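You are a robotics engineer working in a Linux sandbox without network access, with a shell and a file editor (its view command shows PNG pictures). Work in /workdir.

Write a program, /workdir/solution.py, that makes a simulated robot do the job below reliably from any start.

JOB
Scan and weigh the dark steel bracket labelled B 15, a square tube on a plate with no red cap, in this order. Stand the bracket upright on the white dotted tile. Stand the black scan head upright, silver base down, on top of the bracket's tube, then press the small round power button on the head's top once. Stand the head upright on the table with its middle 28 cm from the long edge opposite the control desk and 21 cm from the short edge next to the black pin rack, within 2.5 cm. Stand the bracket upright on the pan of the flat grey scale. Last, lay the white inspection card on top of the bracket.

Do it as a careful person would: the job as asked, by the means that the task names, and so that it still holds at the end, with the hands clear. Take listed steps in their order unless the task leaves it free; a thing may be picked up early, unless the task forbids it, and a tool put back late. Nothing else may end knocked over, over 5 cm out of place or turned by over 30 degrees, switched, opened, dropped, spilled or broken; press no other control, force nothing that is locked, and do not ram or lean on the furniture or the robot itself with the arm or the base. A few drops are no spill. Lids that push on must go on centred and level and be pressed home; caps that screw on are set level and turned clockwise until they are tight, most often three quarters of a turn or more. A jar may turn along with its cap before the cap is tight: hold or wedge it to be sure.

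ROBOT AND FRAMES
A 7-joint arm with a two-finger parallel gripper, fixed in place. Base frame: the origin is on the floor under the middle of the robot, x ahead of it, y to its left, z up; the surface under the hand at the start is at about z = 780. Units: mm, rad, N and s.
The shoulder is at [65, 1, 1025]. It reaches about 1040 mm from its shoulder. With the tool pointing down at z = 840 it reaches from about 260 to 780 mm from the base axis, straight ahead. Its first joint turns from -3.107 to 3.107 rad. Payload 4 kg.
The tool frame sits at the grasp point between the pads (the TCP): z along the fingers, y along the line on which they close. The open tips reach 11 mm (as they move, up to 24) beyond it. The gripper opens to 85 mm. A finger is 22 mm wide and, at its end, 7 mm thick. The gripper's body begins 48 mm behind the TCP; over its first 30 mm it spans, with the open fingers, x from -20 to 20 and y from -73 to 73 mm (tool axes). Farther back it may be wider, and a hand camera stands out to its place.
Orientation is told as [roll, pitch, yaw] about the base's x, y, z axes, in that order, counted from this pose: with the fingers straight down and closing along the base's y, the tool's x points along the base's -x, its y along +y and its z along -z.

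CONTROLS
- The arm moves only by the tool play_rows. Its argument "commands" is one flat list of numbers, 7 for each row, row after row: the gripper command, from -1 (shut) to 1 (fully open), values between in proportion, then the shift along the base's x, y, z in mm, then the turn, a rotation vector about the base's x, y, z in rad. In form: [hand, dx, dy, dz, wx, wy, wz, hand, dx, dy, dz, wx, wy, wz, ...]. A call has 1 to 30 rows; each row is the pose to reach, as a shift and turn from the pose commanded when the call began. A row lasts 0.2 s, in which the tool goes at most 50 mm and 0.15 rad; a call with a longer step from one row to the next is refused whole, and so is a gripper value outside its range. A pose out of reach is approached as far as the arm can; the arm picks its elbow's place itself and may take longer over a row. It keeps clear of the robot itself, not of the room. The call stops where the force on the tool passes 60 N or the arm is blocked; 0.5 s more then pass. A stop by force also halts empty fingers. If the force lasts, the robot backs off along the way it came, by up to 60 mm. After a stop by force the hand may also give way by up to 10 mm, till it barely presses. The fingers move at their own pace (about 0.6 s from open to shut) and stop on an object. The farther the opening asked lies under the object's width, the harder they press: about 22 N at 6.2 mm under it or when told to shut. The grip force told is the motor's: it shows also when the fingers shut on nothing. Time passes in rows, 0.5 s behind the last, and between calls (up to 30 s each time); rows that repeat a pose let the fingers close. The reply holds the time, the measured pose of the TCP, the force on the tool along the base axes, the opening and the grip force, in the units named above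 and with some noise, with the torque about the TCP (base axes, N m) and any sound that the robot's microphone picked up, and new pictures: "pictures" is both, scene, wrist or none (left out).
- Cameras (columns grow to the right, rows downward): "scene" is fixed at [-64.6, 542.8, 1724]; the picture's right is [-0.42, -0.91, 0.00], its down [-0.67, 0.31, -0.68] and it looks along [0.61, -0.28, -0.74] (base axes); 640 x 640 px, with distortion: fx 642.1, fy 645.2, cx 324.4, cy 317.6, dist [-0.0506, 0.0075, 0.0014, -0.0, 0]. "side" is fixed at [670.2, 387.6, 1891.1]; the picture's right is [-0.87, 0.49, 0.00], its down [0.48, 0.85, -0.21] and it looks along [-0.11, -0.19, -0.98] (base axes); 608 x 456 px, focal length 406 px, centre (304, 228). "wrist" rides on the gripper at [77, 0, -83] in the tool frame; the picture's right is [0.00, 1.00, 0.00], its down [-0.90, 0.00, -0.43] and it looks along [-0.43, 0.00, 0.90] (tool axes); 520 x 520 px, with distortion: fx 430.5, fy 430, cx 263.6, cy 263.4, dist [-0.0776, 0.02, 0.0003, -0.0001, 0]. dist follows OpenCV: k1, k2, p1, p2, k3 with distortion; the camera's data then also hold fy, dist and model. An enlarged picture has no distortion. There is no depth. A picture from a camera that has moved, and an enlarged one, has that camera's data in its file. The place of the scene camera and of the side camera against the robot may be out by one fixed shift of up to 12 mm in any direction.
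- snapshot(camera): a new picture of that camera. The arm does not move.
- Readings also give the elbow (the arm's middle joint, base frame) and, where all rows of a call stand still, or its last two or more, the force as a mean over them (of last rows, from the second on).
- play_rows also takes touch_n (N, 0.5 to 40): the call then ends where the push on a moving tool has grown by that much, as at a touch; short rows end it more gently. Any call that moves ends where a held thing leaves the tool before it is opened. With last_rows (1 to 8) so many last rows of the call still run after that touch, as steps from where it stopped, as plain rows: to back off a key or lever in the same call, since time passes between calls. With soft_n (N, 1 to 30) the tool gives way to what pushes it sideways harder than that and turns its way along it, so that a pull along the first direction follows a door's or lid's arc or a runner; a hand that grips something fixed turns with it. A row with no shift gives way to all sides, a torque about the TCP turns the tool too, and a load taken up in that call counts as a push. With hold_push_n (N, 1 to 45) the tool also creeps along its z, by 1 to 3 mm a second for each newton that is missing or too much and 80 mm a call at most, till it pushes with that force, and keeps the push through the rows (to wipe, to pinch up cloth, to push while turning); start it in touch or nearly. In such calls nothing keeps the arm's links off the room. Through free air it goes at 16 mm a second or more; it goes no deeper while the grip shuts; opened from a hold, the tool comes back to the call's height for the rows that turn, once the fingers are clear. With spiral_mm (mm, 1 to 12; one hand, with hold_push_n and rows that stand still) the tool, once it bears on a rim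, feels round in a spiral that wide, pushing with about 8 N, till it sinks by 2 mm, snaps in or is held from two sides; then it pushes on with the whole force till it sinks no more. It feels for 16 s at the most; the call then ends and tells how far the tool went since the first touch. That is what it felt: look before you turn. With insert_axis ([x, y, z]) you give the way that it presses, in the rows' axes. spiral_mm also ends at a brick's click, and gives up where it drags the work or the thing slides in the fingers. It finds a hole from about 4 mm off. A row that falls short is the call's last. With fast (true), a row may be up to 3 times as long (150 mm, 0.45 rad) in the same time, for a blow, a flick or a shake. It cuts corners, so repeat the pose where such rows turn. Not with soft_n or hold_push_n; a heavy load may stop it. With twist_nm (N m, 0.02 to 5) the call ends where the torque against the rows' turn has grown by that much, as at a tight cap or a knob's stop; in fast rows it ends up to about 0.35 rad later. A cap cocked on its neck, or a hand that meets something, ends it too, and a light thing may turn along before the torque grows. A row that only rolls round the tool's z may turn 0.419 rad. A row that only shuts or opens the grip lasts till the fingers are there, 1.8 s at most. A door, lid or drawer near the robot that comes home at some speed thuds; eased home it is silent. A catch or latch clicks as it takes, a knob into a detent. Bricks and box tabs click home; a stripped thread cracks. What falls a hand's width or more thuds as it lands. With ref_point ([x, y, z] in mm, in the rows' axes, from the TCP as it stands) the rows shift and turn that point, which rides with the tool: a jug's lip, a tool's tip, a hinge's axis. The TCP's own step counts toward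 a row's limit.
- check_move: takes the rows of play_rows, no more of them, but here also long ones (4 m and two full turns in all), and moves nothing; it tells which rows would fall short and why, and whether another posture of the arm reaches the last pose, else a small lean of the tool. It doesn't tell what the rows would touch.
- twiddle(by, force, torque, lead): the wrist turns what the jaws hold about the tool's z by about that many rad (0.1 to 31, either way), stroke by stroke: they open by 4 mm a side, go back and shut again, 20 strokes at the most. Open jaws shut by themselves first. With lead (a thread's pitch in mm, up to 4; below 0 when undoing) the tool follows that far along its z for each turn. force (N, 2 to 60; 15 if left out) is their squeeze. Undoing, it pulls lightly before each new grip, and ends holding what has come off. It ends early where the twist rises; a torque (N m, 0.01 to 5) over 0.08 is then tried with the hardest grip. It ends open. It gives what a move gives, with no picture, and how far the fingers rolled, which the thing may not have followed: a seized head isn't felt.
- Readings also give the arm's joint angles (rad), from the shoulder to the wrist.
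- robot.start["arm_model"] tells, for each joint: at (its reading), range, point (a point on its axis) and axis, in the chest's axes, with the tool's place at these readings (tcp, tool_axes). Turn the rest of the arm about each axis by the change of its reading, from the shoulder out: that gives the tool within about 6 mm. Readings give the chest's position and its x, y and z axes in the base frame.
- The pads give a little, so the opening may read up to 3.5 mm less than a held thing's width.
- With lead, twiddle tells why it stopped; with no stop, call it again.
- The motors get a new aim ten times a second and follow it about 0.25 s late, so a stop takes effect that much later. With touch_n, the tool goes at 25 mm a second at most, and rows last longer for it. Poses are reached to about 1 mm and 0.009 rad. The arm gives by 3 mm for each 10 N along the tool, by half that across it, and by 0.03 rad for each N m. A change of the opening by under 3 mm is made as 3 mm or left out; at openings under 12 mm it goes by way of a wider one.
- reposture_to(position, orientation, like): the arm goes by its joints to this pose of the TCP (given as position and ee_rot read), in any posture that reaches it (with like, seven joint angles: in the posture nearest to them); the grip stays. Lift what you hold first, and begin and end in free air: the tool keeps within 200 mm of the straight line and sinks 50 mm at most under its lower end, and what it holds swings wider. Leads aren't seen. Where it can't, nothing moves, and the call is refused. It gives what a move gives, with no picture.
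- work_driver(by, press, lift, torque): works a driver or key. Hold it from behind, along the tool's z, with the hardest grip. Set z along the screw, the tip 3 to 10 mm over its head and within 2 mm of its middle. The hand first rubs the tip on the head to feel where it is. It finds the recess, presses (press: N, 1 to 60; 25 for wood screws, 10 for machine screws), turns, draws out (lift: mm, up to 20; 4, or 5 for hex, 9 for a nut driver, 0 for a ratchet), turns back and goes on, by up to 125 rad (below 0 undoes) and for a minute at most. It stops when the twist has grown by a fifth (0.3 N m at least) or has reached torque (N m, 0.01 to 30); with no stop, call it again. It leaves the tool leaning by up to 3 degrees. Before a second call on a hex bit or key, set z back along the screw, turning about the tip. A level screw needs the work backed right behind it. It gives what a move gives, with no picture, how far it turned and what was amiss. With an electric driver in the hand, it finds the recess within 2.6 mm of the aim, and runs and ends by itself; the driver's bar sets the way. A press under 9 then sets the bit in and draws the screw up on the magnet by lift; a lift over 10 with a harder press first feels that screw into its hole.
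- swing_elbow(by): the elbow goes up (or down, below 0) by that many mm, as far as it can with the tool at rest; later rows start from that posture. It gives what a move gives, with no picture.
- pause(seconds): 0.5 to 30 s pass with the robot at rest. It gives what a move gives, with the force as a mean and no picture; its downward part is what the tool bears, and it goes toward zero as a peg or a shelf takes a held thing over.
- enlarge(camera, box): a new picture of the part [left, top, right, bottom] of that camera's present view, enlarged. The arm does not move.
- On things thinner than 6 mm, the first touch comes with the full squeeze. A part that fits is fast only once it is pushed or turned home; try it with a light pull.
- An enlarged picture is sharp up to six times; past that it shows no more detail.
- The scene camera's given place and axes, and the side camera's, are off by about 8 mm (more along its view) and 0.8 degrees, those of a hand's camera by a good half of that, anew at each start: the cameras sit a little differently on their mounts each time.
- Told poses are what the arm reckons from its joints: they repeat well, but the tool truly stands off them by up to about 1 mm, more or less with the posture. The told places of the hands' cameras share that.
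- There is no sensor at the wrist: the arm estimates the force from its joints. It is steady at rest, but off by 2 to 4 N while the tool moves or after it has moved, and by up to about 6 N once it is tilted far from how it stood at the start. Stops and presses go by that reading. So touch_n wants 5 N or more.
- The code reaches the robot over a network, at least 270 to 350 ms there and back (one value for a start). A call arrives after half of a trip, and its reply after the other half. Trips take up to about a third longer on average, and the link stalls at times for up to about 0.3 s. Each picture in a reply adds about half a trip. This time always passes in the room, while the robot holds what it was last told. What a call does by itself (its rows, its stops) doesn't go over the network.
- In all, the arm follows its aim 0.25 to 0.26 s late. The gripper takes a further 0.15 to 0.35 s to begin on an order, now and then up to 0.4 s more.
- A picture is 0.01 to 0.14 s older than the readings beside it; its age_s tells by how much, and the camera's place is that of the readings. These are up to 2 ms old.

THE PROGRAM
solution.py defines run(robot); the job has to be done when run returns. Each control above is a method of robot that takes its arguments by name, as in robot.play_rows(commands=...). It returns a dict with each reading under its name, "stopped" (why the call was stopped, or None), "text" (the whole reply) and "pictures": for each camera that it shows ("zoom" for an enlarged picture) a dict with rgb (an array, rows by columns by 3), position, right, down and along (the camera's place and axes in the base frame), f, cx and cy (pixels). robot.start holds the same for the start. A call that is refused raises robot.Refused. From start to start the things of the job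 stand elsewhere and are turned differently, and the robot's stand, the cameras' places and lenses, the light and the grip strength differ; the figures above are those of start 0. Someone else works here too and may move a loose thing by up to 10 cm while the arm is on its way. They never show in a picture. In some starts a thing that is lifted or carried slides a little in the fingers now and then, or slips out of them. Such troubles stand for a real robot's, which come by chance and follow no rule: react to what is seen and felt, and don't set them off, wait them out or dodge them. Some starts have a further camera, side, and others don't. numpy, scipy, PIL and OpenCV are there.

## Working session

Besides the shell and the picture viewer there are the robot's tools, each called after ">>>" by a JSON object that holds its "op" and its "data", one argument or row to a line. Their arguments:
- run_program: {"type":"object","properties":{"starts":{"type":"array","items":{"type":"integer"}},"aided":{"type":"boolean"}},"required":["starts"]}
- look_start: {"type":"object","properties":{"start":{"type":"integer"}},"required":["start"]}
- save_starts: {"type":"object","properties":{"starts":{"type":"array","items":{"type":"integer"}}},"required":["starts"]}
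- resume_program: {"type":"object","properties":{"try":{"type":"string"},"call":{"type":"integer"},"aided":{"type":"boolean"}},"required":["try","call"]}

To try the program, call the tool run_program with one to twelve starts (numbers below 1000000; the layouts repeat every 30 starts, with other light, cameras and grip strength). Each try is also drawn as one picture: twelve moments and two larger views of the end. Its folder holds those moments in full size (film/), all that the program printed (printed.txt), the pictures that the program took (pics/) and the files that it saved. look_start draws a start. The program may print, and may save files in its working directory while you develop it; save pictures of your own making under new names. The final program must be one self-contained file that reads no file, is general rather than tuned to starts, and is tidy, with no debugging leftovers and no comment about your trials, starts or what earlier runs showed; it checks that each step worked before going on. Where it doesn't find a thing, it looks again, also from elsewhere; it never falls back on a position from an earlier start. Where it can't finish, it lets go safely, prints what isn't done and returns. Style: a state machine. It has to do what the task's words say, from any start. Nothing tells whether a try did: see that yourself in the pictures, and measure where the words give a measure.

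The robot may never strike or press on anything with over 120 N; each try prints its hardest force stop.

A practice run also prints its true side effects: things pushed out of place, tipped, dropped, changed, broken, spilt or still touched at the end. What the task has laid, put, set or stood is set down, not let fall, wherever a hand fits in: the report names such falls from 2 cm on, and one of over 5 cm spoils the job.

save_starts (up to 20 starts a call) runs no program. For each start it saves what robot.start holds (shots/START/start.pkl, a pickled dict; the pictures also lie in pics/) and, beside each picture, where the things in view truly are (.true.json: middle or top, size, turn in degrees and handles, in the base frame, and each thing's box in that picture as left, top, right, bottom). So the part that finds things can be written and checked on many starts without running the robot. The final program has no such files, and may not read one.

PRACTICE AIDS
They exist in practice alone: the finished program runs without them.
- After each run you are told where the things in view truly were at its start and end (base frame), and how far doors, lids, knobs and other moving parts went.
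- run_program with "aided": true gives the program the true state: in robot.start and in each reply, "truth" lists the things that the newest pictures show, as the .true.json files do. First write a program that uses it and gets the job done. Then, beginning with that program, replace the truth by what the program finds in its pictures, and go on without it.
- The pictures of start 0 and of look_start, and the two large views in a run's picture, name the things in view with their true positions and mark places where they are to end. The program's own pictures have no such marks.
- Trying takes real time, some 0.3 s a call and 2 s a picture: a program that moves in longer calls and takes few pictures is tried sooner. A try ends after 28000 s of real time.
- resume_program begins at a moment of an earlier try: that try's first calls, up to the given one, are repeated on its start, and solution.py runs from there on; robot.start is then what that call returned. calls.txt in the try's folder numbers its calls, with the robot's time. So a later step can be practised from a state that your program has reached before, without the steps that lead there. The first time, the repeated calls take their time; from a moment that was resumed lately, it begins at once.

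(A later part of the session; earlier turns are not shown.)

```bash
cd /workdir; cat src/30_arm.py
```

```text
# --------------------------------------------------------------------------------- the arm

SHOULDER = np.array([60.0, 0, 1025])
UPPER_ARM, FOREARM, HAND = 420.8, 314.3, 309.5
DOWN = np.diag([-1.0, 1, -1, 1])        # the tool at zero roll, pitch and yaw
OPEN, SHUT = 85.0, 0.0

# Balls (x, y, z, radius) in the tool's frame that enclose the hand behind its fingertips.
HAND_BALLS = np.array([[0, 48, -65, 24], [0, -48, -65, 24], [0, 0, -70, 25], [0, 0, -120, 44],
                       [85, 0, -95, 32], [-50, 0, -95, 26], [55, 20, -190, 30], [55, -20, -190, 30],
                       [0, 0, -180, 48], [0, 0, -245, 48], [0, 0, -HAND, 55]], float)


def wrist_of(poses):
    return place_of(poses) - HAND * poses[..., :3, 2]


def backed(pose, distance):
    return pose @ shift(0, 0, -distance)


def standoff(pose, distance, most=690):
    """The pose backed off along the fingers, and swung round its old TCP into easy reach."""
    to_shoulder, back = SHOULDER - place_of(pose), -pose[:3, 2]
    span, length = np.linalg.norm(to_shoulder), HAND + distance
    angle = math.acos(unit(to_shoulder) @ back)
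    reach = np.clip(np.linalg.norm(length * back - to_shoulder), 320, most)
    easy = math.acos(np.clip((span ** 2 + length ** 2 - reach ** 2) / (2 * span * length), -1, 1))
    swing = turn(unit(np.cross(to_shoulder, back)), easy - angle)
    return shift(place_of(pose)) @ swing @ shift(-place_of(pose)) @ backed(pose, distance)


class Kinematics:
    """The arm's joints and links, for many postures at once."""

    def __init__(self, start):
        model = start["arm_model"]
        chest = shift(start["chest position"])
        chest[:3, :3] = np.transpose(start["chest axes"])
        self.at = np.array(model["at"])
        self.low, self.high = np.transpose(model["range"])
        self.points = apply(chest, model["point"])
        self.axes = unit(np.array(model["axis"]) @ chest[:3, :3].T)
        self.tool = chest @ shift(model["tcp"])
        self.tool[:3, :3] = Rotation.from_matrix(chest[:3, :3] @ np.transpose(model["tool_axes"])).as_matrix()
        self.twists = np.zeros((7, 4, 4))
        self.twists[:, :3, :3] = np.cross(np.eye(3), self.axes[:, None])
        self.twists[:, :3, 3] = np.cross(self.points, self.axes)

    def forward(self, joints):
        """The tool's pose, and a point on and the direction of each joint's axis."""
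        frame, points, axes = np.eye(4), [], []
        for index, twist in enumerate(self.twists):
            angle = (joints[..., index] - self.at[index])[..., None, None]
            frame = frame @ (np.eye(4) + np.sin(angle) * twist + (1 - np.cos(angle)) * (twist @ twist))
            points.append(frame[..., :3, :3] @ self.points[index] + place_of(frame))
            axes.append(frame[..., :3, :3] @ self.axes[index])
        return frame @ self.tool, np.stack(points, -2), np.stack(axes, -2)

    def track(self, joints, paths):
        """The postures in which the arm would follow these paths, one from each posture."""
        postures = []
        for goals in np.moveaxis(paths, 1, 0):
            for _ in range(8):
                poses, points, axes = self.forward(joints)
                error = np.c_[(place_of(goals) - place_of(poses)) / 300,
                              np.cross(poses[:, :3, :3], goals[:, :3, :3], axis=1).sum(2) / 2]
                rates = np.concatenate([np.cross(axes, place_of(poses)[:, None] - points) / 300, axes], 2)
                square = rates.transpose(0, 2, 1) @ rates + 1e-3 * np.eye(6)
                step = (rates @ np.linalg.solve(square, error[..., None]))[..., 0]
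                joints = joints + step / np.maximum(np.abs(step).max(1, keepdims=True) / 0.4, 1)
                if np.abs(step).max() < 0.03:
                    break
            postures.append(joints)
        return np.stack(postures, 1)

    @staticmethod
    def posture(pose, swivel, flip):
        """Joint angles for a pose, with the elbow swivelled from the top and one of two wrists."""
        wrist = wrist_of(pose) - SHOULDER
        span = np.linalg.norm(wrist)
        along = (span ** 2 + UPPER_ARM ** 2 - FOREARM ** 2) / (2 * span)
        up = apply(turn(unit(wrist), swivel), unit(Z - wrist[2] * wrist / span ** 2))
        elbow = along * unit(wrist) + math.sqrt(max(UPPER_ARM ** 2 - along ** 2, 0)) * up
        ahead = math.atan2(wrist[1], wrist[0])
        q1 = ahead + wrap(math.atan2(elbow[1], elbow[0]) - ahead, math.pi)
        q2 = math.atan2(elbow[0] * math.cos(q1) + elbow[1] * math.sin(q1), elbow[2])
        frame = turn(Z, q1) @ turn(Y, q2)
        forearm = unit(wrist - elbow) @ frame[:3, :3]
        q3, q4 = math.atan2(forearm[1], forearm[0]), math.acos(forearm[2])
        frame = frame @ turn(Z, q3) @ turn(Y, q4)
        rest = frame.T[:3, :3] @ pose[:3, :3]
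        q5, q6 = math.atan2(rest[1, 2], rest[0, 2]), math.acos(np.clip(rest[2, 2], -1, 1))
        q7 = math.atan2(-rest[2, 1], rest[2, 0])
        if flip:
            q5, q6, q7 = q5 + math.pi, -q6, q7 + math.pi
        return wrap(np.array([q1, q2, -q3, q4, -q5, q6, -q7]))

    def balls(self, joints):
        """The middles and radii of balls that enclose the arm and the hand."""
        poses, points, _ = self.forward(joints)
        elbow, wrist = points[..., 3:4, :], wrist_of(poses)[..., None, :]
        hand = place_of(poses)[..., None, :] + HAND_BALLS[:, :3] @ np.swapaxes(poses[..., :3, :3], -1, -2)
        upper = elbow + np.linspace(0, 0.66, 5)[:, None] * (SHOULDER - elbow)
        lower = elbow + np.linspace(0.25, 0.75, 3)[:, None] * (wrist - elbow)
        return np.concatenate([hand, upper, lower], -2), np.r_[HAND_BALLS[:, 3], np.full(8, 50.0)]


class Arm:
    """Moves the robot and keeps its latest readings."""

    def __init__(self, robot):
        self.robot, self.asked_opening = robot, OPEN
        self.read(robot.start)

    def read(self, reply):
        self.reply, self.opening, self.joints = reply, reply["opening"], np.array(reply["joint angles"])
        self.pose = shift(reply["position"])
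        self.pose[:3, :3] = Rotation.from_euler("xyz", reply["ee_rot"]).as_matrix() @ DOWN[:3, :3]

    def play(self, poses, **options):
        """Plays one row for each pose.  Returns why it was stopped, or None."""
        begin = self.pose
        for first in range(0, len(poses), 26):
            rows = [np.r_[2 * self.asked_opening / OPEN - 1, place_of(pose) - place_of(begin),
                          turn_between(begin, pose)] for pose in poses[first:first + 26]]
            self.read(self.robot.play_rows(commands=np.ravel(rows).tolist(), **options))
            begin = poses[first:first + 26][-1]
            if self.reply["stopped"]:
                return self.reply["stopped"]
            if np.linalg.norm(place_of(self.pose) - place_of(begin)) > 15:
                return "the arm fell short of its pose"
        return None

    def glide(self, *poses, speed=160, **options):
        """Goes smoothly through the poses, at about `speed` mm/s.  Returns why it stopped, or None."""
        poses = [self.pose, *poses]
        rows = [max(np.linalg.norm(place_of(b) - place_of(a)) / (0.2 * speed),
                    np.linalg.norm(turn_between(a, b)) / min(0.1, speed / 1000), 1e-6)
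                for a, b in zip(poses, poses[1:])]
        marks = np.r_[0, np.cumsum(rows)]
        count = math.ceil(marks[-1]) + 3
        pace = np.minimum(np.minimum(np.arange(1, count + 1), np.arange(count, 0, -1)) / 3, 1)
        legs = np.interp(np.cumsum(pace) / pace.sum() * marks[-1], marks, np.arange(len(poses)))
        starts = np.minimum(legs.astype(int), len(rows) - 1)
        steps = [blend(poses[i], poses[i + 1], [leg - i])[0] for i, leg in zip(starts, legs)]
        return self.play(steps + [poses[-1]], **options)

    def move(self, *poses, **options):
        stopped = self.glide(*poses, **options)
        if stopped:
            raise Trouble(f"a move was cut short ({stopped})")

    def feel(self, goal, force, speed=10):
        """Creeps toward the goal and tells whether it touched something on the way."""
        count = math.ceil(np.linalg.norm(place_of(goal) - place_of(self.pose)) / (0.2 * speed))
        return self.play(blend(self.pose, goal, np.arange(1, count + 1) / count), touch_n=force) is not None

    def set_opening(self, opening):
        self.asked_opening = opening
        self.play([self.pose] * 4)

    def reposture(self, pose, like):
        angles = Rotation.from_matrix(pose[:3, :3] @ DOWN[:3, :3]).as_euler("xyz")
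        self.read(self.robot.reposture_to(position=place_of(pose).tolist(), orientation=angles.tolist(),
                                          like=like.tolist()))
        if self.reply["stopped"]:
            raise Trouble(f"a move was cut short ({self.reply['stopped']})")


# -------------------------------------------------------------------------------- planning

class Box:
    """An upright obstacle."""

    def __init__(self, pose, low, high):
        self.inverse, self.top = np.linalg.inv(pose), pose[2, 3] + high[2]
        self.middle, self.half = (np.array(high) + low) / 2, (np.array(high) - low) / 2

    def gap(self, points, axes=3):
        beyond = np.abs(apply(self.inverse, points) - self.middle) - self.half
        return np.linalg.norm(np.maximum(beyond[..., :axes], 0), axis=-1)


ROBOT_STAND = [Box(np.eye(4), (-90, -130, 0), (160, 210, 740)),
               Box(np.eye(4), (20, -40, 740), (100, 40, 980)),
               Box(np.eye(4), (-80, 150, 740), (-40, 190, 2000))]

Plan = collections.namedtuple("Plan", "cost option posture")


class Pilot:
    """Picks, among ways to do a step, one that the arm can follow with room to spare."""

    # What it costs to begin in the present posture (None) or in a new one (swivel, flip).
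    BEGINNINGS = [(0.0, None)] + [(1.0 + abs(swivel) + flip / 2, (swivel, flip))
                                  for swivel in (0, -0.4, 0.4, -0.8, 0.8) for flip in (False, True)]

    def __init__(self, arm, kinematics):
        self.arm, self.kinematics = arm, kinematics

    def strain(self, joints, paths, room):
        """The cost of following each path in these postures; infinite where it can't be done."""
        middles, radii = self.kinematics.balls(joints)
        gap = np.min([(box.gap(middles) - radii).min((1, 2)) for box in ROBOT_STAND + room], 0)
        margins = np.minimum(joints - self.kinematics.low, self.kinematics.high - joints).min(1)
        missed = np.linalg.norm(wrist_of(self.kinematics.forward(joints)[0]) - wrist_of(paths), axis=2).max(1)
        straight_wrist = np.abs(joints[..., 5]).min(1)
        cost = (3 * np.maximum(1 - gap / 40, 0) ** 2 + 3 * np.sum(np.maximum(1 - margins / 0.35, 0) ** 2, 1)
                + np.maximum(1 - straight_wrist / 0.3, 0))
        return np.where((gap > 0) & (margins.min(1) > 0.02) & (missed < 5), cost, np.inf)

    def way_there(self, goals, beginnings, room):
        """The postures in which the arm would get to the goals, and what that costs."""
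        parts = np.linspace(0.1, 1, 10)
        straight = np.array([blend(self.arm.pose, goal, parts) for goal in goals])
        joints = np.tile(self.arm.joints, (len(goals), len(parts), 1))
        anew = np.array([beginning is not None for beginning in beginnings])
        if not anew.all():
            joints[~anew] = self.kinematics.track(joints[~anew, 0], straight[~anew])
        if anew.any():
            ends = np.array([self.kinematics.posture(goal, *beginning)
                             for goal, beginning in zip(goals, beginnings) if beginning])
            ends = self.kinematics.track(ends, goals[anew, None])
            joints[anew] += parts[:, None] * (ends - self.arm.joints)
        curved = self.kinematics.forward(joints)[0]
        stray = np.linalg.norm(place_of(curved) - place_of(straight), axis=2).max(1)
        curved[:, -1] = goals
        cost = self.strain(joints, np.where(anew[:, None, None, None], curved, straight), room)
        return joints[:, -1], cost + np.maximum(stray - 150, 0) / 50

    def rank(self, options, path_for, room, room_at_work):
        """Plans for the (cost, option) pairs that can be carried out, the cheapest first."""
        entries = sorted(((cost + extra, index, beginning) for index, (cost, _) in enumerate(options)
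                          for extra, beginning in self.BEGINNINGS), key=lambda entry: entry[0])
        paths, plans = {}, []
        while entries and (len(plans) < 4 or entries[0][0] < plans[0].cost):
            batch = []
            while entries and len(batch) < 150:
                cost, index, beginning = entries.pop(0)
                if index not in paths:
                    path = np.array(path_for(options[index][1]))
                    reach = np.linalg.norm(wrist_of(path) - SHOULDER, axis=1)
                    paths[index] = path if 250 < reach.min() and reach.max() < 727 else None
                if paths[index] is not None:
                    batch.append((cost, options[index][1], beginning, paths[index]))
            if batch:
                costs, chosen, beginnings, ways = zip(*batch)
                ways = np.array(ways)
                postures, travel = self.way_there(ways[:, 0], beginnings, room)
                totals = costs + travel + self.strain(self.kinematics.track(postures, ways), ways, room_at_work)
                plans += [Plan(total, option, posture if beginning else None)
                          for total, option, posture, beginning in zip(totals, chosen, postures, beginnings)
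                          if np.isfinite(total)]
                plans.sort(key=lambda plan: plan.cost)
        return plans

    def begin(self, options, path_for, room, room_at_work):
        """Moves to the beginning of the best option's path and returns that option."""
        for plan in self.rank(options, path_for, room, room_at_work)[:12]:
            goal = path_for(plan.option)[0]
            if plan.posture is None:
                self.arm.move(goal)
                return plan.option
            with contextlib.suppress(self.arm.robot.Refused):
                self.arm.reposture(goal, plan.posture)
                return plan.option
        raise Trouble("the arm has no way to get there")
```

```bash
cd /workdir; cat src/40_work.py
```

```text
# --------------------------------------------------------------------------- the workplace

TABLE_LEVEL = 780.0                     # roughly; it is measured before anything is touched
# The table, the control desk, the pin rack and the welding jig, from the table's corner.
FURNITURE = [((0, 0, -150), (890, 1340, 0)), ((645, 480, 0), (890, 1065, 150)),
             ((565, 35, 0), (605, 300, 70)), ((770, -300, 0), (1100, 480, 400))]
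SUPPORTS = {BRACKET: (TILE, SCALE), HEAD: (BRACKET, TILE, SCALE), CARD: (BRACKET, TILE, SCALE)}


def pointing(yaw, lean):
    """The tool pointing down, with its camera toward `yaw` and leaning over to that side."""
    return turn(Z, yaw) @ turn(Y, lean) @ turn(Z, math.pi) @ DOWN


def bearing(pose):
    """The direction of a pose's place as seen from the shoulder."""
    return math.atan2(pose[1, 3] - SHOULDER[1], pose[0, 3] - SHOULDER[0])


def footprint(shape):
    parts = np.meshgrid(np.linspace(-0.5, 0.5, 7), np.linspace(-0.5, 0.5, 5), 0)
    return np.stack(parts, -1).reshape(-1, 3) * shape.size


def curve(start, goal, spin, bow):
    """Level poses from start to the goal's place, bowed to the side and turning by `spin`."""
    parts = np.linspace(0, 1, 22)
    way = (place_of(goal) - place_of(start)) * [1, 1, 0]
    turned = np.clip(1.4 * parts - 0.25, 0, 1) * spin
    return np.array([shift(part * way + bow * math.sin(math.pi * part) * np.cross(Z, unit(way)))
                     @ start @ turn(Z, angle) for part, angle in zip(parts, turned)])


class Workplace:
    """Where the table and the things are, as last seen."""

    def __init__(self):
        self.level, self.table, self.where = TABLE_LEVEL, None, {}

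    def box(self, shape):
        return Box(self.where[shape], shape.size * [-0.5, -0.5, 0], shape.size * [0.5, 0.5, 1])

    def obstacles(self, *without):
        things = [self.box(shape) for shape in self.where if shape not in without]
        if self.table is not None:
            return things + [Box(self.table, low, high) for low, high in FURNITURE]
        unknown = (BRACKET if HEAD in self.where else HEAD).size[2]
        return things + [Box(shift(0, 0, self.level), (150, -800, -150), (1200, 1200, unknown))]

    def levels_near(self, shape, pose, within):
        """The levels, highest first, that the shape may rest on within that distance of a pose."""
        boxes = [self.box(other) for other in SUPPORTS.get(shape, ()) if other in self.where]
        tops = [box.top for box in boxes if box.gap(place_of(pose), axes=2) <= within]
        return sorted(tops, reverse=True) + [self.level]

    def gaps(self, shape, poses, box):
        """How far the shape's footprint is from the box, at each of the poses."""
        corners = footprint(shape) @ np.swapaxes(poses[:, :3, :3], 1, 2) + place_of(poses)[:, None]
        return box.gap(corners, axes=2).min(1)

    def carry_route(self, shape, start, goal, spin, bow):
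        """Poses for a carried thing, just clear of whatever lies under it."""
        poses = curve(start, goal, spin, bow)
        floor = np.full(len(poses), self.level)
        for box in self.obstacles(shape):
            gaps = self.gaps(shape, poses, box)
            near = gaps < 20
            if box.top > start[2, 3] + 25:
                near &= (gaps < gaps[0] - 1) | (gaps == 0) & (np.arange(len(poses)) > 1)
            floor = np.where(near, np.maximum(floor, box.top), floor)
        poses[:, 2, 3] = np.max([floor, np.r_[floor[1:], goal[2, 3]], np.r_[start[2, 3], floor[:-1]]], 0) + 18
        return poses


class Eyes:
    """Finds things with the hand's camera, taking hints from the scene camera."""

    FAR, NEAR = 260, 120                # how far from a thing the fingers are for a look at it

    def __init__(self, arm, pilot, workplace):
        self.arm, self.pilot, self.workplace = arm, pilot, workplace
        self.mount = np.eye(4)

    def picture(self, camera):
        return self.arm.robot.snapshot(camera=camera)["pictures"][camera]

    def wrist_view(self):
        view = View(self.picture("wrist"), self.mount)
        half = self.arm.opening / 2
        for side in (-1, 1):
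            finger = [(x, side * y, z) for x in (-14, 14)
                      for y, z in ((half - 3, 24), (half + 11, 24), (half - 12, -45), (75, -45))]
            view.cover(apply(self.arm.pose, finger))
        return view

    def look_at(self, pose, distance=FAR, side=0.0, aside=(0, 0), insist=0.3):
        """Points the camera at a place, from about `side` rad off the far side of it."""
        def path_for(yaw):
            return [standoff(shift(place_of(pose)) @ pointing(yaw, 0.15) @ shift(*aside, 0), distance)]

        options = [(insist * abs(off), bearing(pose) + side + off) for off in np.linspace(-2.8, 2.8, 15)]
        room = self.workplace.obstacles()
        self.pilot.begin(options, path_for, room, room)

    def sight(self, shape, guess):
        """Looks for a thing near the guess, from where the hand is.  Tells whether it is there."""
        view, middle = self.wrist_view(), place_of(guess)[:2]
        for level in sorted(self.workplace.levels_near(shape, guess, 60), key=lambda z: abs(z - guess[2, 3])):
            pose, merit = search(shape, view, level, middle - 130, middle + 130)
            if merit >= shape.least and level == self.workplace.levels_near(shape, pose, 0)[0]:
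                if shape is CARD and abs(wrap(yaw_of(pose) - yaw_of(guess))) > math.pi / 2:
                    pose = pose @ turn(Z, math.pi)
                self.workplace.where[shape] = pose
                return True
        return False

    def guesses(self, shape):
        """Places to look for a thing: where it was, where the scene camera sees it, everywhere."""
        level = self.workplace.level
        if shape in self.workplace.where:
            yield self.workplace.where[shape], 0.0
            yield self.workplace.where[shape], 1.5
        for side in (0.0, -1.5):
            pose, _ = search(shape, View(self.picture("scene")), level, (180, -500), (950, 850), step=9)
            if pose is not None:
                yield pose, side
        for y, x in itertools.product((250, 500, 750, 0, -250), (330, 560, 760)):
            yield shift(x, y, level), 0.0

    def find(self, shape):
        for guess, side in self.guesses(shape):
            with contextlib.suppress(Trouble):
                self.look_at(guess @ shift(0, 0, shape.size[2] / 2), side=side)
                if self.sight(shape, guess):
                    return
        raise Trouble(f"the {shape.name} is nowhere to be seen")

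    def lamps_lit(self):
        """Whether the scan head's lamps shine, seen from where the hand is."""
        view, head = self.wrist_view(), self.workplace.where[HEAD]
        patch = np.stack(np.meshgrid(np.arange(-6, 7), np.arange(-9, 10), 0), -1).reshape(-1, 3)
        light = sample(view.grey, view.project(apply(head, LAMPS + patch)))
        print("lamps", np.percentile(light, [50, 92]), view.shows(apply(head, [LAMPS])))
        return np.percentile(light, 92) > 170

    def calibrate(self):
        """Finds how the hand's camera sits, and the table's level, from four views of the tile."""
        tile, views = self.workplace.where[TILE], []
        for side, distance, aside in ((0.0, 230, (-25, 70)), (-1.7, 130, (0, -35)),
                                      (0.0, 130, (-25, -30)), (1.7, 170, (10, 45))):
            self.look_at(tile @ shift(0, 0, TILE.size[2]), distance, side, aside, insist=1.5)
            view = self.wrist_view()
            pose, merit = search(TILE, view, tile[2, 3], place_of(tile)[:2] - 40, place_of(tile)[:2] + 40)
            if merit < TILE.least:
                raise Trouble("the tile is out of sight")
            views.append((view, snap(TILE, pose, view, 2.0)))

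        def unpack(values):
            return shift(values[:3]) @ turn(values[3:6]), shift(values[6:9]) @ tile @ turn(Z, values[9])

        def errors(values):
            mount, pose = unpack(values)
            for view, _ in views:
                view.pose = view.told @ mount
            return np.hstack([misfit(pairs, pose, view) for view, pairs in views]
                             + [values[:3] / 5, values[3:6] / 0.01])

        values = np.zeros(10)
        for _ in range(2):
            values = least_squares(errors, values, loss="soft_l1", f_scale=0.5, x_scale="jac").x
            left = np.median(np.abs(errors(values)))
            views = [(view, snap(TILE, unpack(values)[1], view, 1.5)) for view, _ in views]
        if left > 0.7 or np.linalg.norm(values[:3]) > 16:
            raise Trouble("the views of the tile don't agree")
        self.mount, self.workplace.where[TILE] = unpack(values)
        self.workplace.level = self.workplace.where[TILE][2, 3]
        for pose in self.workplace.where.values():
            pose[2, 3] = self.workplace.level

    def find_edge(self, middle, outward):
        """The point, straight `outward` of `middle` or inward of it, where the table top ends."""
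        inside = shift(middle - 40 * outward)
        self.look_at(inside, 330, side=wrap(math.atan2(-outward[1], -outward[0]) - bearing(inside)))
        view, across = self.wrist_view(), np.arange(-190.0, 190)
        best, found = 25, None
        for slant in np.linspace(-0.06, 0.06, 13):
            along = np.linspace(-130, 130, 66)[:, None] * (np.cross(Z, outward) + slant * outward)
            points = middle + across[:, None, None] * outward + along
            light, shown = sample(view.grey, view.project(points)), view.shows(points)
            shown = shown[:-4] & shown[4:]
            drop = np.sum((light[:-4] - light[4:]) * shown, 1) / np.maximum(shown.sum(1), 40)
            if drop.max() > best:
                best, found = drop.max(), middle + (across[drop.argmax()] + 2) * outward
        if found is None:
            raise Trouble("the table's edge is out of sight")
        return found

    def measure_table(self):
        level = self.workplace.level
        left = self.find_edge(np.array([220, 550, level]), -X)
        right = self.find_edge(np.array([220, -100, level]), -X)
        end = self.find_edge(np.array([right[0] + 220, -370, level]), -Y)
        along = unit(left - right)
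        self.workplace.table = stand(*(right + along * ((end - right) @ along)), math.atan2(-along[0], along[1]))
```

```bash
cd /workdir; cat src/50_job.py
```

```text
# --------------------------------------------------------------------------------- the job

TIP = 23.0                              # from the TCP to the fingertips, when nearly shut
SPINS = np.radians(np.arange(-150, 151, 30))
BOWS = (0, -70, 70, -150, 150, -250, 250)
CARD_INSET = 16.0                       # the card's middle stays this far within the table's edge

# pose: the tool in the thing's frame.  skew: how far off square the fingers come in, for reach.
Grip = collections.namedtuple("Grip", "cost pose width skew")


def differs(a, b):
    return apart(a, b) > 10 or abs(wrap(yaw_of(a) - yaw_of(b))) > 6 * DEG


def raised(pose, height):
    return shift(0, 0, height) @ pose


def skewed(pose, angle):
    return pose @ shift(0, 0, -5) @ turn(X, angle) @ shift(0, 0, 5)


def fingertips(yaw, lean):
    """The tool with the lowest edge of its fingertips at the origin."""
    return pointing(yaw, lean) @ shift(-11 * np.sign(lean), 0, -TIP)


BRACKET_GRIPS = [Grip(abs(lean) / 40, shift(TUBE - 22 * Z) @ pointing(quarter * math.pi / 2, lean * DEG),
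                      59.5 if quarter % 2 else 55.5, 0.0)
                 for quarter in range(4) for lean in (0, -15, 15, -30, 30, -42, 42)]
# The head is taken over its middle from the button's end, which keeps clear of its lever.
HEAD_GRIPS = [Grip((lean - 35) / 20 + abs(skew) / 2, shift(0, 0, 122 + abs(skew) / 3) @ pointing(0, lean * DEG),
                   74.0, skew * DEG)
              for lean in (35, 45) for skew in (0, -3, 3, -6, 6, -9, 9, -12, 12, -15, 15)]


class State(enum.Enum):
    SURVEY = "find the things"
    CALIBRATE = "calibrate the hand's camera"
    MEASURE_TABLE = "measure the table's edges"
    BRACKET_TO_TILE = "stand the bracket on the tile"
    HEAD_TO_BRACKET = "stand the scan head on the bracket"
    PRESS_BUTTON = "press the power button"
    HEAD_TO_TABLE = "stand the scan head on its spot on the table"
    BRACKET_TO_SCALE = "stand the bracket on the scale"
    CARD_TO_EDGE = "slide the card over the table's edge"
    CARD_TO_BRACKET = "lay the card on the bracket"
    FINAL_CHECK = "check the result"
    DONE = "done"


class Job:
    """The state machine.  Each state's method does its step, checks it and names the next state."""

    TRIES = 6

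    def __init__(self, robot):
        self.arm, self.workplace = Arm(robot), Workplace()
        self.pilot = Pilot(self.arm, Kinematics(robot.start))
        self.eyes = Eyes(self.arm, self.pilot, self.workplace)
        self.where = self.workplace.where
        self.lamps_before, self.clicked, self.press_force = None, False, 9

    def run(self, state=State.SURVEY):
        visits = collections.Counter()
        while state is not State.DONE:
            visits[state] += 1
            if visits[state] > self.TRIES:
                steps = list(State)[list(State).index(state):-2]
                print("Not done:", "; ".join(step.value for step in steps))
                return
            try:
                state = getattr(self, state.name.lower())()
            except (Trouble, self.arm.robot.Refused) as trouble:
                print(f"Could not {state.value}: {trouble}.")
                self.back_off()
        print("The job is done.")

    # States

    def survey(self):
        for shape in (HEAD, BRACKET, SCALE, CARD, TILE):
            if shape not in self.where:
                self.eyes.find(shape)
        return State.CALIBRATE

    def calibrate(self):
        self.eyes.calibrate()
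        return State.MEASURE_TABLE

    def measure_table(self):
        self.eyes.measure_table()
        return State.BRACKET_TO_TILE

    def bracket_to_tile(self):
        self.eyes.find(TILE)
        self.transfer(BRACKET, BRACKET_GRIPS, apply(self.where[TILE], TILE.size[2] * Z), within=12)
        return State.HEAD_TO_BRACKET

    def head_to_bracket(self):
        self.transfer(HEAD, HEAD_GRIPS, apply(self.where[BRACKET], TUBE), within=9, seat=SEAT)
        return State.PRESS_BUTTON

    def press_button(self):
        def path_for(option):
            press = self.where[HEAD] @ shift(BUTTON) @ fingertips(*option)
            return [standoff(press, Eyes.FAR - 40), standoff(press, Eyes.NEAR), raised(press, 10), press]

        options = [(abs(yaw) / 60, (yaw * DEG, 15 * DEG)) for yaw in (0, -25, 25, 50)]
        far, near, ready, press = path_for(self.approach(HEAD, lambda: options, path_for))
        if self.lamps_before is None:
            self.lamps_before = self.eyes.lamps_lit()
        elif self.clicked or self.eyes.lamps_lit() != self.lamps_before:
            return State.HEAD_TO_TABLE
        self.arm.set_opening(SHUT)
        self.arm.move(ready, speed=80)
        self.arm.feel(raised(press, -7), self.press_force, speed=4)
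        self.clicked = "click" in self.arm.reply["text"]
        self.press_force = min(self.press_force + 3, 15)
        self.arm.move(ready, near, speed=80)
        self.arm.set_opening(OPEN)
        switched = self.eyes.lamps_lit() != self.lamps_before
        self.arm.move(far)
        if not (switched or self.clicked):
            raise Trouble("the button did not click and the lamps are as before")
        return State.HEAD_TO_TABLE

    def head_to_table(self):
        self.transfer(HEAD, HEAD_GRIPS, apply(self.workplace.table, [*HEAD_SPOT, 0]), within=7)
        return State.BRACKET_TO_SCALE

    def bracket_to_scale(self):
        self.eyes.find(SCALE)
        self.transfer(BRACKET, BRACKET_GRIPS, apply(self.where[SCALE], PAN), within=12)
        return State.CARD_TO_EDGE

    def card_to_edge(self):
        self.eyes.find(CARD)
        goal = self.card_goal()
        for _ in range(9):
            offset = np.linalg.inv(self.workplace.table) @ self.where[CARD]
            if (abs(offset[0, 3] - CARD_INSET) < 4 and apart(self.where[CARD], goal) < 40
                    and abs(wrap(yaw_of(self.where[CARD]) - yaw_of(goal), math.pi)) < 12 * DEG):
                return State.CARD_TO_BRACKET
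            self.slide_card(goal)
        raise Trouble("the card does not follow the fingers")

    def card_to_bracket(self):
        def path_for(option):
            return self.card_path(self.where[CARD], *option)

        option = self.approach(CARD, lambda: self.card_options(self.where[CARD]), path_for)
        self.arm.set_opening(30)
        _, _, ready, pinch, *route, lay, clear, away = path_for(option)
        self.arm.move(ready, speed=80)
        if self.arm.feel(pinch, 8, speed=20):
            raise Trouble("the fingers met something")
        self.arm.set_opening(SHUT)
        self.arm.move(route[0], speed=50)
        self.arm.move(*route[1:], speed=110)
        self.arm.move(lay, speed=30)
        self.arm.set_opening(22)
        self.arm.move(clear, speed=50)
        self.arm.move(away)
        self.arm.set_opening(OPEN)
        self.where[CARD] = shift(apply(self.where[BRACKET], TUBE))
        self.eyes.find(CARD)
        return State.FINAL_CHECK

    def final_check(self):
        return State.DONE

    # Moves that several states share

    def back_off(self):
        with contextlib.suppress(Trouble, self.arm.robot.Refused):
            self.arm.set_opening(OPEN)
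            self.arm.move(backed(self.arm.pose, 60), standoff(self.arm.pose, 200), speed=80)

    def approach(self, shape, options, path_for):
        """Goes to the second pose of the best option's path, looking at the thing on the way."""
        for _ in range(4):
            expected = self.where[shape]
            option = self.pilot.begin(options(), path_for, self.workplace.obstacles(),
                                      self.workplace.obstacles(shape))
            if not self.eyes.sight(shape, expected):
                self.eyes.find(shape)
            elif not differs(expected, self.where[shape]):
                far, near = path_for(option)[:2]
                self.arm.move(near)
                if self.eyes.sight(shape, expected) and not differs(expected, self.where[shape]):
                    return option
                self.arm.move(far)
        raise Trouble(f"the {shape.name} is not where it was seen")

    def transfer(self, shape, grips, spot, within, seat=np.zeros(3)):
        """Stands a thing with its `seat` on the spot, and checks that it is within that distance."""
        def goal_for(spin):
            return stand(*spot, yaw_of(self.where[shape]) + spin) @ shift(-seat)

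        def route_for(spin, bow):
            return self.workplace.carry_route(shape, self.where[shape], goal_for(spin), spin, bow)

        def options():
            ways = [(spin, bow, route_for(spin, bow)[:, 2, 3].mean()) for spin in SPINS for bow in BOWS]
            return [(grip.cost + abs(spin) / 3 + abs(bow) / 200 + height / 15, (grip, spin, bow))
                    for grip in grips for spin, bow, height in ways]

        def path_for(option):
            grip, spin, bow = option
            take, put = skewed(self.where[shape] @ grip.pose, grip.skew), goal_for(spin) @ grip.pose
            route = [skewed(pose @ grip.pose, grip.skew * max(1 - index / 8, 0))
                     for index, pose in enumerate(route_for(spin, bow))]
            return [standoff(take, Eyes.FAR), standoff(take, Eyes.NEAR), standoff(take, 50, 722), take,
                    *route, put, backed(put, 55), standoff(put, Eyes.FAR - 40)]

        option = self.approach(shape, options, path_for)
        grip = option[0]
        _, _, ready, take, *route, put, clear, away = path_for(option)
        self.arm.move(ready, speed=100)
        if self.arm.feel(take, 10, speed=20):
            raise Trouble("the fingers met something")
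        self.arm.set_opening(SHUT)
        try:
            self.check_hold(shape, grip.width + 74 * abs(grip.skew) / 4, 4 + 20 * abs(grip.skew))
            self.arm.move(route[0], speed=40)
            self.arm.move(*route[1:], speed=110)
            self.check_hold(shape, grip.width)
            if not self.arm.feel(raised(put, -8), 8):
                raise Trouble("there is nothing to set it on")
        except Trouble:
            if abs(self.arm.opening - grip.width) < 4:
                self.put_back(route, take)
            raise
        finally:
            self.where[shape] = self.upright(shape, self.arm.pose @ np.linalg.inv(grip.pose))
        self.arm.set_opening(OPEN)
        self.arm.move(clear, speed=60)
        self.arm.move(away)
        if not self.eyes.sight(shape, self.where[shape]):
            self.eyes.find(shape)
        if np.linalg.norm(apply(self.where[shape], seat) - spot) > within:
            raise Trouble(f"the {shape.name} stands off its place")

    def upright(self, shape, pose):
        return stand(pose[0, 3], pose[1, 3], self.workplace.levels_near(shape, pose, 0)[0], yaw_of(pose))

    def check_hold(self, shape, width, within=4):
        if abs(self.arm.opening - width) > within:
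            raise Trouble(f"the {shape.name} is not between the fingers")

    def put_back(self, route, take):
        """Takes the held thing back along its route and sets it down where it came from."""
        reached = int(np.argmin([apart(pose, self.arm.pose) for pose in route]))
        self.arm.glide(*route[reached::-1], speed=80)
        self.arm.feel(raised(self.arm.pose, take[2, 3] - self.arm.pose[2, 3] - 8), 8)

    # The card

    def card_path(self, card, heading, side, spin, bow):
        """Pinches the card's overhang from `heading`, and lays it on the tube turned by `spin`."""
        start = stand(*place_of(card), yaw_of(self.workplace.table) + heading)
        grip = shift(-44 - TIP, 0, 2) @ turn(Y, math.pi / 2) @ turn(Z, side * math.pi / 2)
        goal = shift(apply(self.where[BRACKET], TUBE))
        route = self.workplace.carry_route(CARD, start @ shift(44, 0, 0), goal, spin, bow)
        route[:, 2, 3] = np.maximum(route[:, 2, 3], self.workplace.level + 105)
        dip = turn(Y, 5 * DEG)
        lay = stand(*place_of(goal) + 3 * Z, yaw_of(route[-1])) @ dip @ grip
        return [start @ turn(Y, 55 * DEG) @ backed(grip, 200), start @ turn(Y, 35 * DEG) @ backed(grip, 90),
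                start @ backed(grip, 45), start @ grip, *route @ dip @ grip, lay,
                shift(-60 * route[-1][:3, 0]) @ lay, shift(-60 * route[-1][:3, 0] + 180 * Z) @ lay]

    def card_options(self, card, headings=range(-45, 46, 15), spins=SPINS[2:-2], bows=BOWS[:5]):
        axis = wrap(yaw_of(card) - yaw_of(self.workplace.table), math.pi)
        return [(abs(heading * DEG - axis) + abs(spin) / 4 + abs(bow) / 200, (heading * DEG, side, spin, bow))
                for heading in headings if abs(heading * DEG - axis) < 33 * DEG
                for side in (-1, 1) for spin in spins for bow in bows]

    def slide_routes(self, goal):
        """(cost, bow, poses) for sliding the card to the goal, with its inner end toward +x."""
        spin = wrap(yaw_of(goal) - yaw_of(self.where[CARD]), math.pi)
        start = stand(*place_of(self.where[CARD]), yaw_of(goal) - spin)
        routes = []
        for bow in BOWS[:5] if apart(start, goal) > 100 else [0]:
            poses = curve(start, goal, spin, bow)
            gaps = [self.workplace.gaps(CARD, poses, box) for box in self.workplace.obstacles(CARD)
                    if box.top > self.workplace.level + 5]
            crowding = np.maximum(1 - np.min(gaps, 0) / 25, 0)
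            routes.append((abs(bow) / 150 + abs(spin) / 3 + np.sum(crowding ** 2), bow, poses))
        return sorted(routes, key=lambda route: route[0])

    def card_goal(self):
        """A pose at the table's edge that the card can be slid to, and taken from."""
        table = self.workplace.table
        along = apply(np.linalg.inv(table), place_of(self.where[CARD]))[1]
        options = []
        for aside, heading in itertools.product(range(-160, 401, 80), (-45, -15, 15, 30, 45)):
            goal = table @ stand(CARD_INSET, along + aside, 0, 0.55 * heading * DEG)
            cost = abs(aside) / 200 + self.slide_routes(goal)[0][0]
            options += [(cost + more, (goal, *option))
                        for more, option in self.card_options(goal, [heading], SPINS[3:-3:2], [0])]
        room = self.workplace.obstacles(CARD)
        plans = self.pilot.rank(options, lambda option: self.card_path(*option), room, room)
        if not plans:
            raise Trouble("the arm can't take the card anywhere along the edge")
        return plans[0].option[0]

    def slide_card(self, goal):
        """One stroke of the fingertips, which slides the card toward the goal."""
        def path_for(option):
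            poses = self.slide_routes(goal)[0][2]
            length = np.linalg.norm(np.diff(place_of(poses), axis=0), axis=1).sum()
            poses = poses[np.linspace(0, 21 if length < 190 else 21 * 140 / length, 8).astype(int)]
            stroke = poses @ shift(24, 0, CARD.size[2]) @ fingertips(*option)
            return [standoff(stroke[0], Eyes.FAR - 40), standoff(stroke[0], Eyes.NEAR), raised(stroke[0], 10),
                    *stroke, raised(stroke[-1], 20), standoff(stroke[-1], Eyes.FAR - 40)]

        options = [(abs(lean) / 15, (yaw * DEG, lean * DEG)) for yaw in range(0, 360, 30)
                   for lean in (0, -10, 10, -20, 20, -30, 30, -40, 40, -50)]
        option = self.approach(CARD, lambda: options, path_for)
        self.arm.set_opening(34)
        _, _, ready, *stroke, clear, away = path_for(option)
        self.arm.move(ready, speed=100)
        if not self.arm.feel(raised(stroke[0], -8), 6):
            raise Trouble("the fingers did not reach the card")
        self.arm.play([self.arm.pose] * 3, hold_push_n=12)
        sunk = self.arm.pose[2, 3] - stroke[0][2, 3]
        self.arm.glide(*[raised(pose, sunk) for pose in stroke[1:]], speed=45, hold_push_n=12)
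        self.where[CARD] = stroke[-1] @ np.linalg.inv(shift(24, 0, CARD.size[2]) @ fingertips(*option))
        self.arm.glide(raised(self.arm.pose, 20), speed=50)
        self.arm.set_opening(OPEN)
        self.arm.move(away)
        if not self.eyes.sight(CARD, self.where[CARD]):
            self.eyes.find(CARD)


def run(robot):
    Job(robot).run()
```

```bash
cd /workdir; cat dev/debug.py dev/log.py dev/build.sh dev/vt.py dev/mont.py
```

```text
# ---- development logging (not part of the final program)
import time as _time
np.set_printoptions(precision=1, suppress=True, linewidth=200)
_NAMES = {'welded bracket': BRACKET, 'black scan head': HEAD, 'calibration tile': TILE, 'parts scale pan': SCALE, 'index card': CARD}
_KNOWN = ('time_s', 'position', 'ee_rot', 'wrist_force', 'ft_torque', 'opening', 'finger_force', 'joint angles', 'elbow',
          'chest position', 'chest axes', "joints allow a turn about the tool's z of")


class _Logged:
    def __init__(self, robot):
        self.robot, self.start, self.Refused, self.n, self.truth, self.told = robot, robot.start, robot.Refused, 0, {}, {}
        self.shots, self.state, self.last = [], '', {k: robot.start[k] for k in ('position', 'ee_rot', 'opening')}

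    def __getattr__(self, name):
        def call(**kw):
            try:
                r = getattr(self.robot, name)(**kw)
            except self.Refused as e:
                print('   . REFUSED', name, str(e)[:200])
                raise
            self.n += 1
            note = ''
            for t in r.get('truth', []):
                if t['name'] in _NAMES:
                    sh = _NAMES[t['name']]
                    c = t.get('centre', t.get('top'))
                    z = t['foot_top_z'][0] if 'foot_top_z' in t else 780
                    self.truth[sh] = stand(c[0], c[1] + (18 if sh is SCALE else 0), z, t['yaw'] * DEG)
                    now = (*c, t['yaw'], t.get('tilt', 0))
                    if sh in self.told and np.abs(np.subtract(now, self.told[sh])).max() > 1.5:
                        note += f' [{sh.name} {now}]'
                    self.told[sh] = now
                elif t['name'] == 'welding table top':
                    self.corner = np.array(t['top']) - [445, 670, 0]
                elif t.get('now') and t['name'] not in ('near clamp arm', 'air supply valve'):
                    note += f" [{t['name']} {t['now']}]"
            if name in ('snapshot', 'enlarge'):
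                print(f'   . {self.n} {name} {kw}{note}')
                for cam, pic in r['pictures'].items():
                    self.shots.append((cam, list(pic['position']), pic['age_s'] if 'age_s' in pic else 0, self.state, self.last,
                                       {t['name']: t for t in r.get('truth', []) if t['name'] in _NAMES}))
                with open('shots.pkl', 'wb') as f:
                    __import__('pickle').dump(self.shots, f)
                return r
            self.last = {k: r[k] for k in ('position', 'ee_rot', 'opening')}
            extra = [l[:70] for l in r['text'].split('\n') if l.split(':')[0] not in _KNOWN and not l.startswith('mean force')]
            opts = {k: v for k, v in kw.items() if k not in ('commands', 'position', 'orientation', 'like')}
            print(f"   . {self.n} {r['time_s']:.0f}s {name[:4]} {len(kw.get('commands', [])) // 7} {opts or ''} p{r['position']} F{r['wrist_force']} T{r['ft_torque']} op {r['opening']} {r['finger_force']}",
                  'q', ' '.join(f'{a:.1f}' for a in r['joint angles']), extra or '', note)
            return r
        return call


def _error(robot, shape, pose):
    if shape not in robot.truth:
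        return ''
    t = robot.truth[shape]
    d = place_of(pose) - place_of(t)
    return f"err {d} {wrap(yaw_of(pose) - yaw_of(t), math.pi if shape is CARD else 2 * math.pi) / DEG:.1f}"


_search, _run = search, run


def run(robot):
    global search
    robot = _Logged(robot)

    def search(shape, view, *a, **k):
        pose, merit = _search(shape, view, *a, **k)
        if pose is not None:
            print(f'  SEE {shape.name} {merit:.2f} {place_of(pose)} {yaw_of(pose) / DEG:.0f}', _error(robot, shape, pose))
        return pose, merit

    def wrap_state(name):
        method = getattr(Job, name)

        def logged(self):
            print(f'STATE {name} cpu {_time.process_time():.0f}')
            robot.state = name
            result = method(self)
            if name == 'calibrate':
                m = self.eyes.mount
                print('  MOUNT', m[:3, 3], Rotation.from_matrix(m[:3, :3]).as_rotvec() / DEG, 'level', self.workplace.level, _error(robot, TILE, self.where[TILE]))
                np.save('mount.npy', m)
            if name == 'measure_table':
                print('  TABLE', place_of(self.workplace.table), yaw_of(self.workplace.table) / DEG, getattr(robot, 'corner', ''))
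            return result
        setattr(Job, name, logged)

    for state in State:
        if hasattr(Job, state.name.lower()):
            wrap_state(state.name.lower())
    rank = Pilot.rank

    def ranked(self, options, *a):
        t0 = _time.process_time()
        plans = rank(self, options, *a)
        if plans:
            o = plans[0].option
            o = [(round(x.cost, 1), x.width, round(x.skew / DEG)) if isinstance(x, Grip) else np.round(place_of(x) if np.ndim(x) == 2 else x, 2).tolist() for x in (o if isinstance(o, tuple) else [o])]
            print(f'  PLAN {plans[0].cost - min(c for c, _ in options):.1f} {o} {plans[0].posture} cpu {_time.process_time() - t0:.1f}')
        return plans
    Pilot.rank = ranked
    _run(robot)
"""python3 dev/log.py RUN [state-substring] : short log.  Without a state only the notable lines."""
import sys,glob,re
for run in sys.argv[1].split(','):
    f=glob.glob(f'/workdir/runs/{int(run):03d}_*/printed.txt')[0]; print('==',f.split('/')[-2]); st=''
    for l in open(f):
        l=l.rstrip()
        if l.startswith('STATE'): st=l.split()[1]
        if len(sys.argv)>2:
            if re.search(sys.argv[2],st) and not re.fullmatch(r"   \. \d+ snapshot \{'camera': '\w+'\}",l):
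                l=re.sub(r' T\[[^]]*\]','',l); l=re.sub(r'stopped in row \d+: the force on the tool changed[^"]*','touch',l)
                l=re.sub(r' q( -?\d\.\d){7}','',l) if len(sys.argv)<4 else l
                print(l[:220].replace('   . ',' ').replace('  ',' '))
        else:
            m=re.match(r'  SEE (.*?) (\d\.\d\d) .*?(err \[(.*?)\] (\S+))?$',l)
            if m:
                e=[float(x) for x in m[4].split()] if m[4] else [0]
                bad=max(map(abs,e))>(25 if st=='survey' or st=='calibrate' else 4) or float(m[2])<0.5
                if bad: print(st,l[:120])
            elif l.startswith('   .'):
                if re.search(r'REFUSED|left the tool|heard|fell|out of reach|passed|blocked',l) and not (st=='card_to_edge' and 'left the tool' in l) and not (st=='press_button' and 'click' in l):
                    print(st,re.sub(r' T\[[^]]*\]| q( -?\d\.\d){7}','',l)[:230])
            elif not l.startswith(('STATE','  PLAN')): print(l[:200])
#!/bin/sh
cd /workdir
if [ "$1" = final ]; then cat src/*.py > solution.py; else cat src/*.py dev/debug.py $1 > solution.py; fi
python3 -m py_compile solution.py && wc -l solution.py
import sys,pickle,json,time; sys.path.insert(0,'/workdir/dev')
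from mk import source
exec(source('20'))
np.set_printoptions(precision=2,suppress=True,linewidth=200)
cv2.setNumThreads(1)
NAMES={'welded bracket':BRACKET,'black scan head':HEAD,'calibration tile':TILE,'parts scale pan':SCALE,'index card':CARD}
def truth(s):
    t={}
    for c in ['scene','wrist','side']:
        for x in json.load(open(f'/workdir/shots/{s}/pics/000_{c}.true.json'))['things']:
            if x['name'] in NAMES:
                c=x.get('centre',x.get('top')); sh=NAMES[x['name']]
                t[sh]=stand(c[0],c[1]+(18 if sh is SCALE else 0),780,x['yaw']*DEG)
    return t
def load(s): return pickle.load(open(f'/workdir/shots/{s}/start.pkl','rb'))
def pic(f):
    d=json.load(open(f[:-4]+'.json')); d['rgb']=cv2.imread(f)[:,:,::-1].copy(); return d
def draw(im,shape,pose,view,col=(0,0,255),k=1):
    p,n,t,w=shape.edges(pose,view)
    for (u,v) in view.project(apply(pose,p)): cv2.circle(im,(int((u+.5)*k),int((v+.5)*k)),1,col,-1)
def one(a):
    s,cam=a
    v=View(load(s)['pictures'][cam]); out=f'{s:3d}'; t0=time.time()
    for sh,T in sorted(truth(s).items(),key=lambda x:x[0].name):
        if cam=='wrist':
            if not v.shows(apply(T,[[0,0,sh.size[2]/2]]))[0]: continue
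            p,sc=search(sh,v,780,place_of(T)[:2]-130,place_of(T)[:2]+130)
        else: p,sc=search(sh,v,780,[180,-500],[950,850],step=9)
        e=apart(p,T); dy=wrap(yaw_of(p)-yaw_of(T),math.pi if sh is CARD else 2*math.pi)/DEG
        out+=f" | {sh.name[:5]} {sc:.2f} {e:3.0f} {dy:4.0f}{'*' if e>45 or abs(dy)>8 else ' '}"
    return out+f' {time.time()-t0:.0f}s'
if __name__=='__main__':
    from multiprocessing import Pool
    with Pool(2) as P:
        for o in P.imap(one,[(s,sys.argv[1]) for s in range(int(sys.argv[2]),int(sys.argv[3]))]): print(o,flush=True)
import sys,cv2,numpy as np
out=sys.argv[1]; cols=int(sys.argv[2]); size=int(sys.argv[3]); ims=[]
for f in sys.argv[4:]:
    im=cv2.imread(f); k=size/max(im.shape[:2])
    im=cv2.resize(im,None,fx=k,fy=k,interpolation=cv2.INTER_AREA if k<1 else cv2.INTER_CUBIC)
    c=np.zeros((size,size,3),np.uint8); c[:min(size,im.shape[0]),:min(size,im.shape[1])]=im[:size,:size]
    cv2.putText(c,f.split('/')[-1][:-4],(3,14),0,0.5,(0,0,255),1); ims.append(c)
while len(ims)%cols: ims.append(np.zeros_like(ims[0]))
cv2.imwrite(out,np.vstack([np.hstack(ims[i:i+cols]) for i in range(0,len(ims),cols)]))
```

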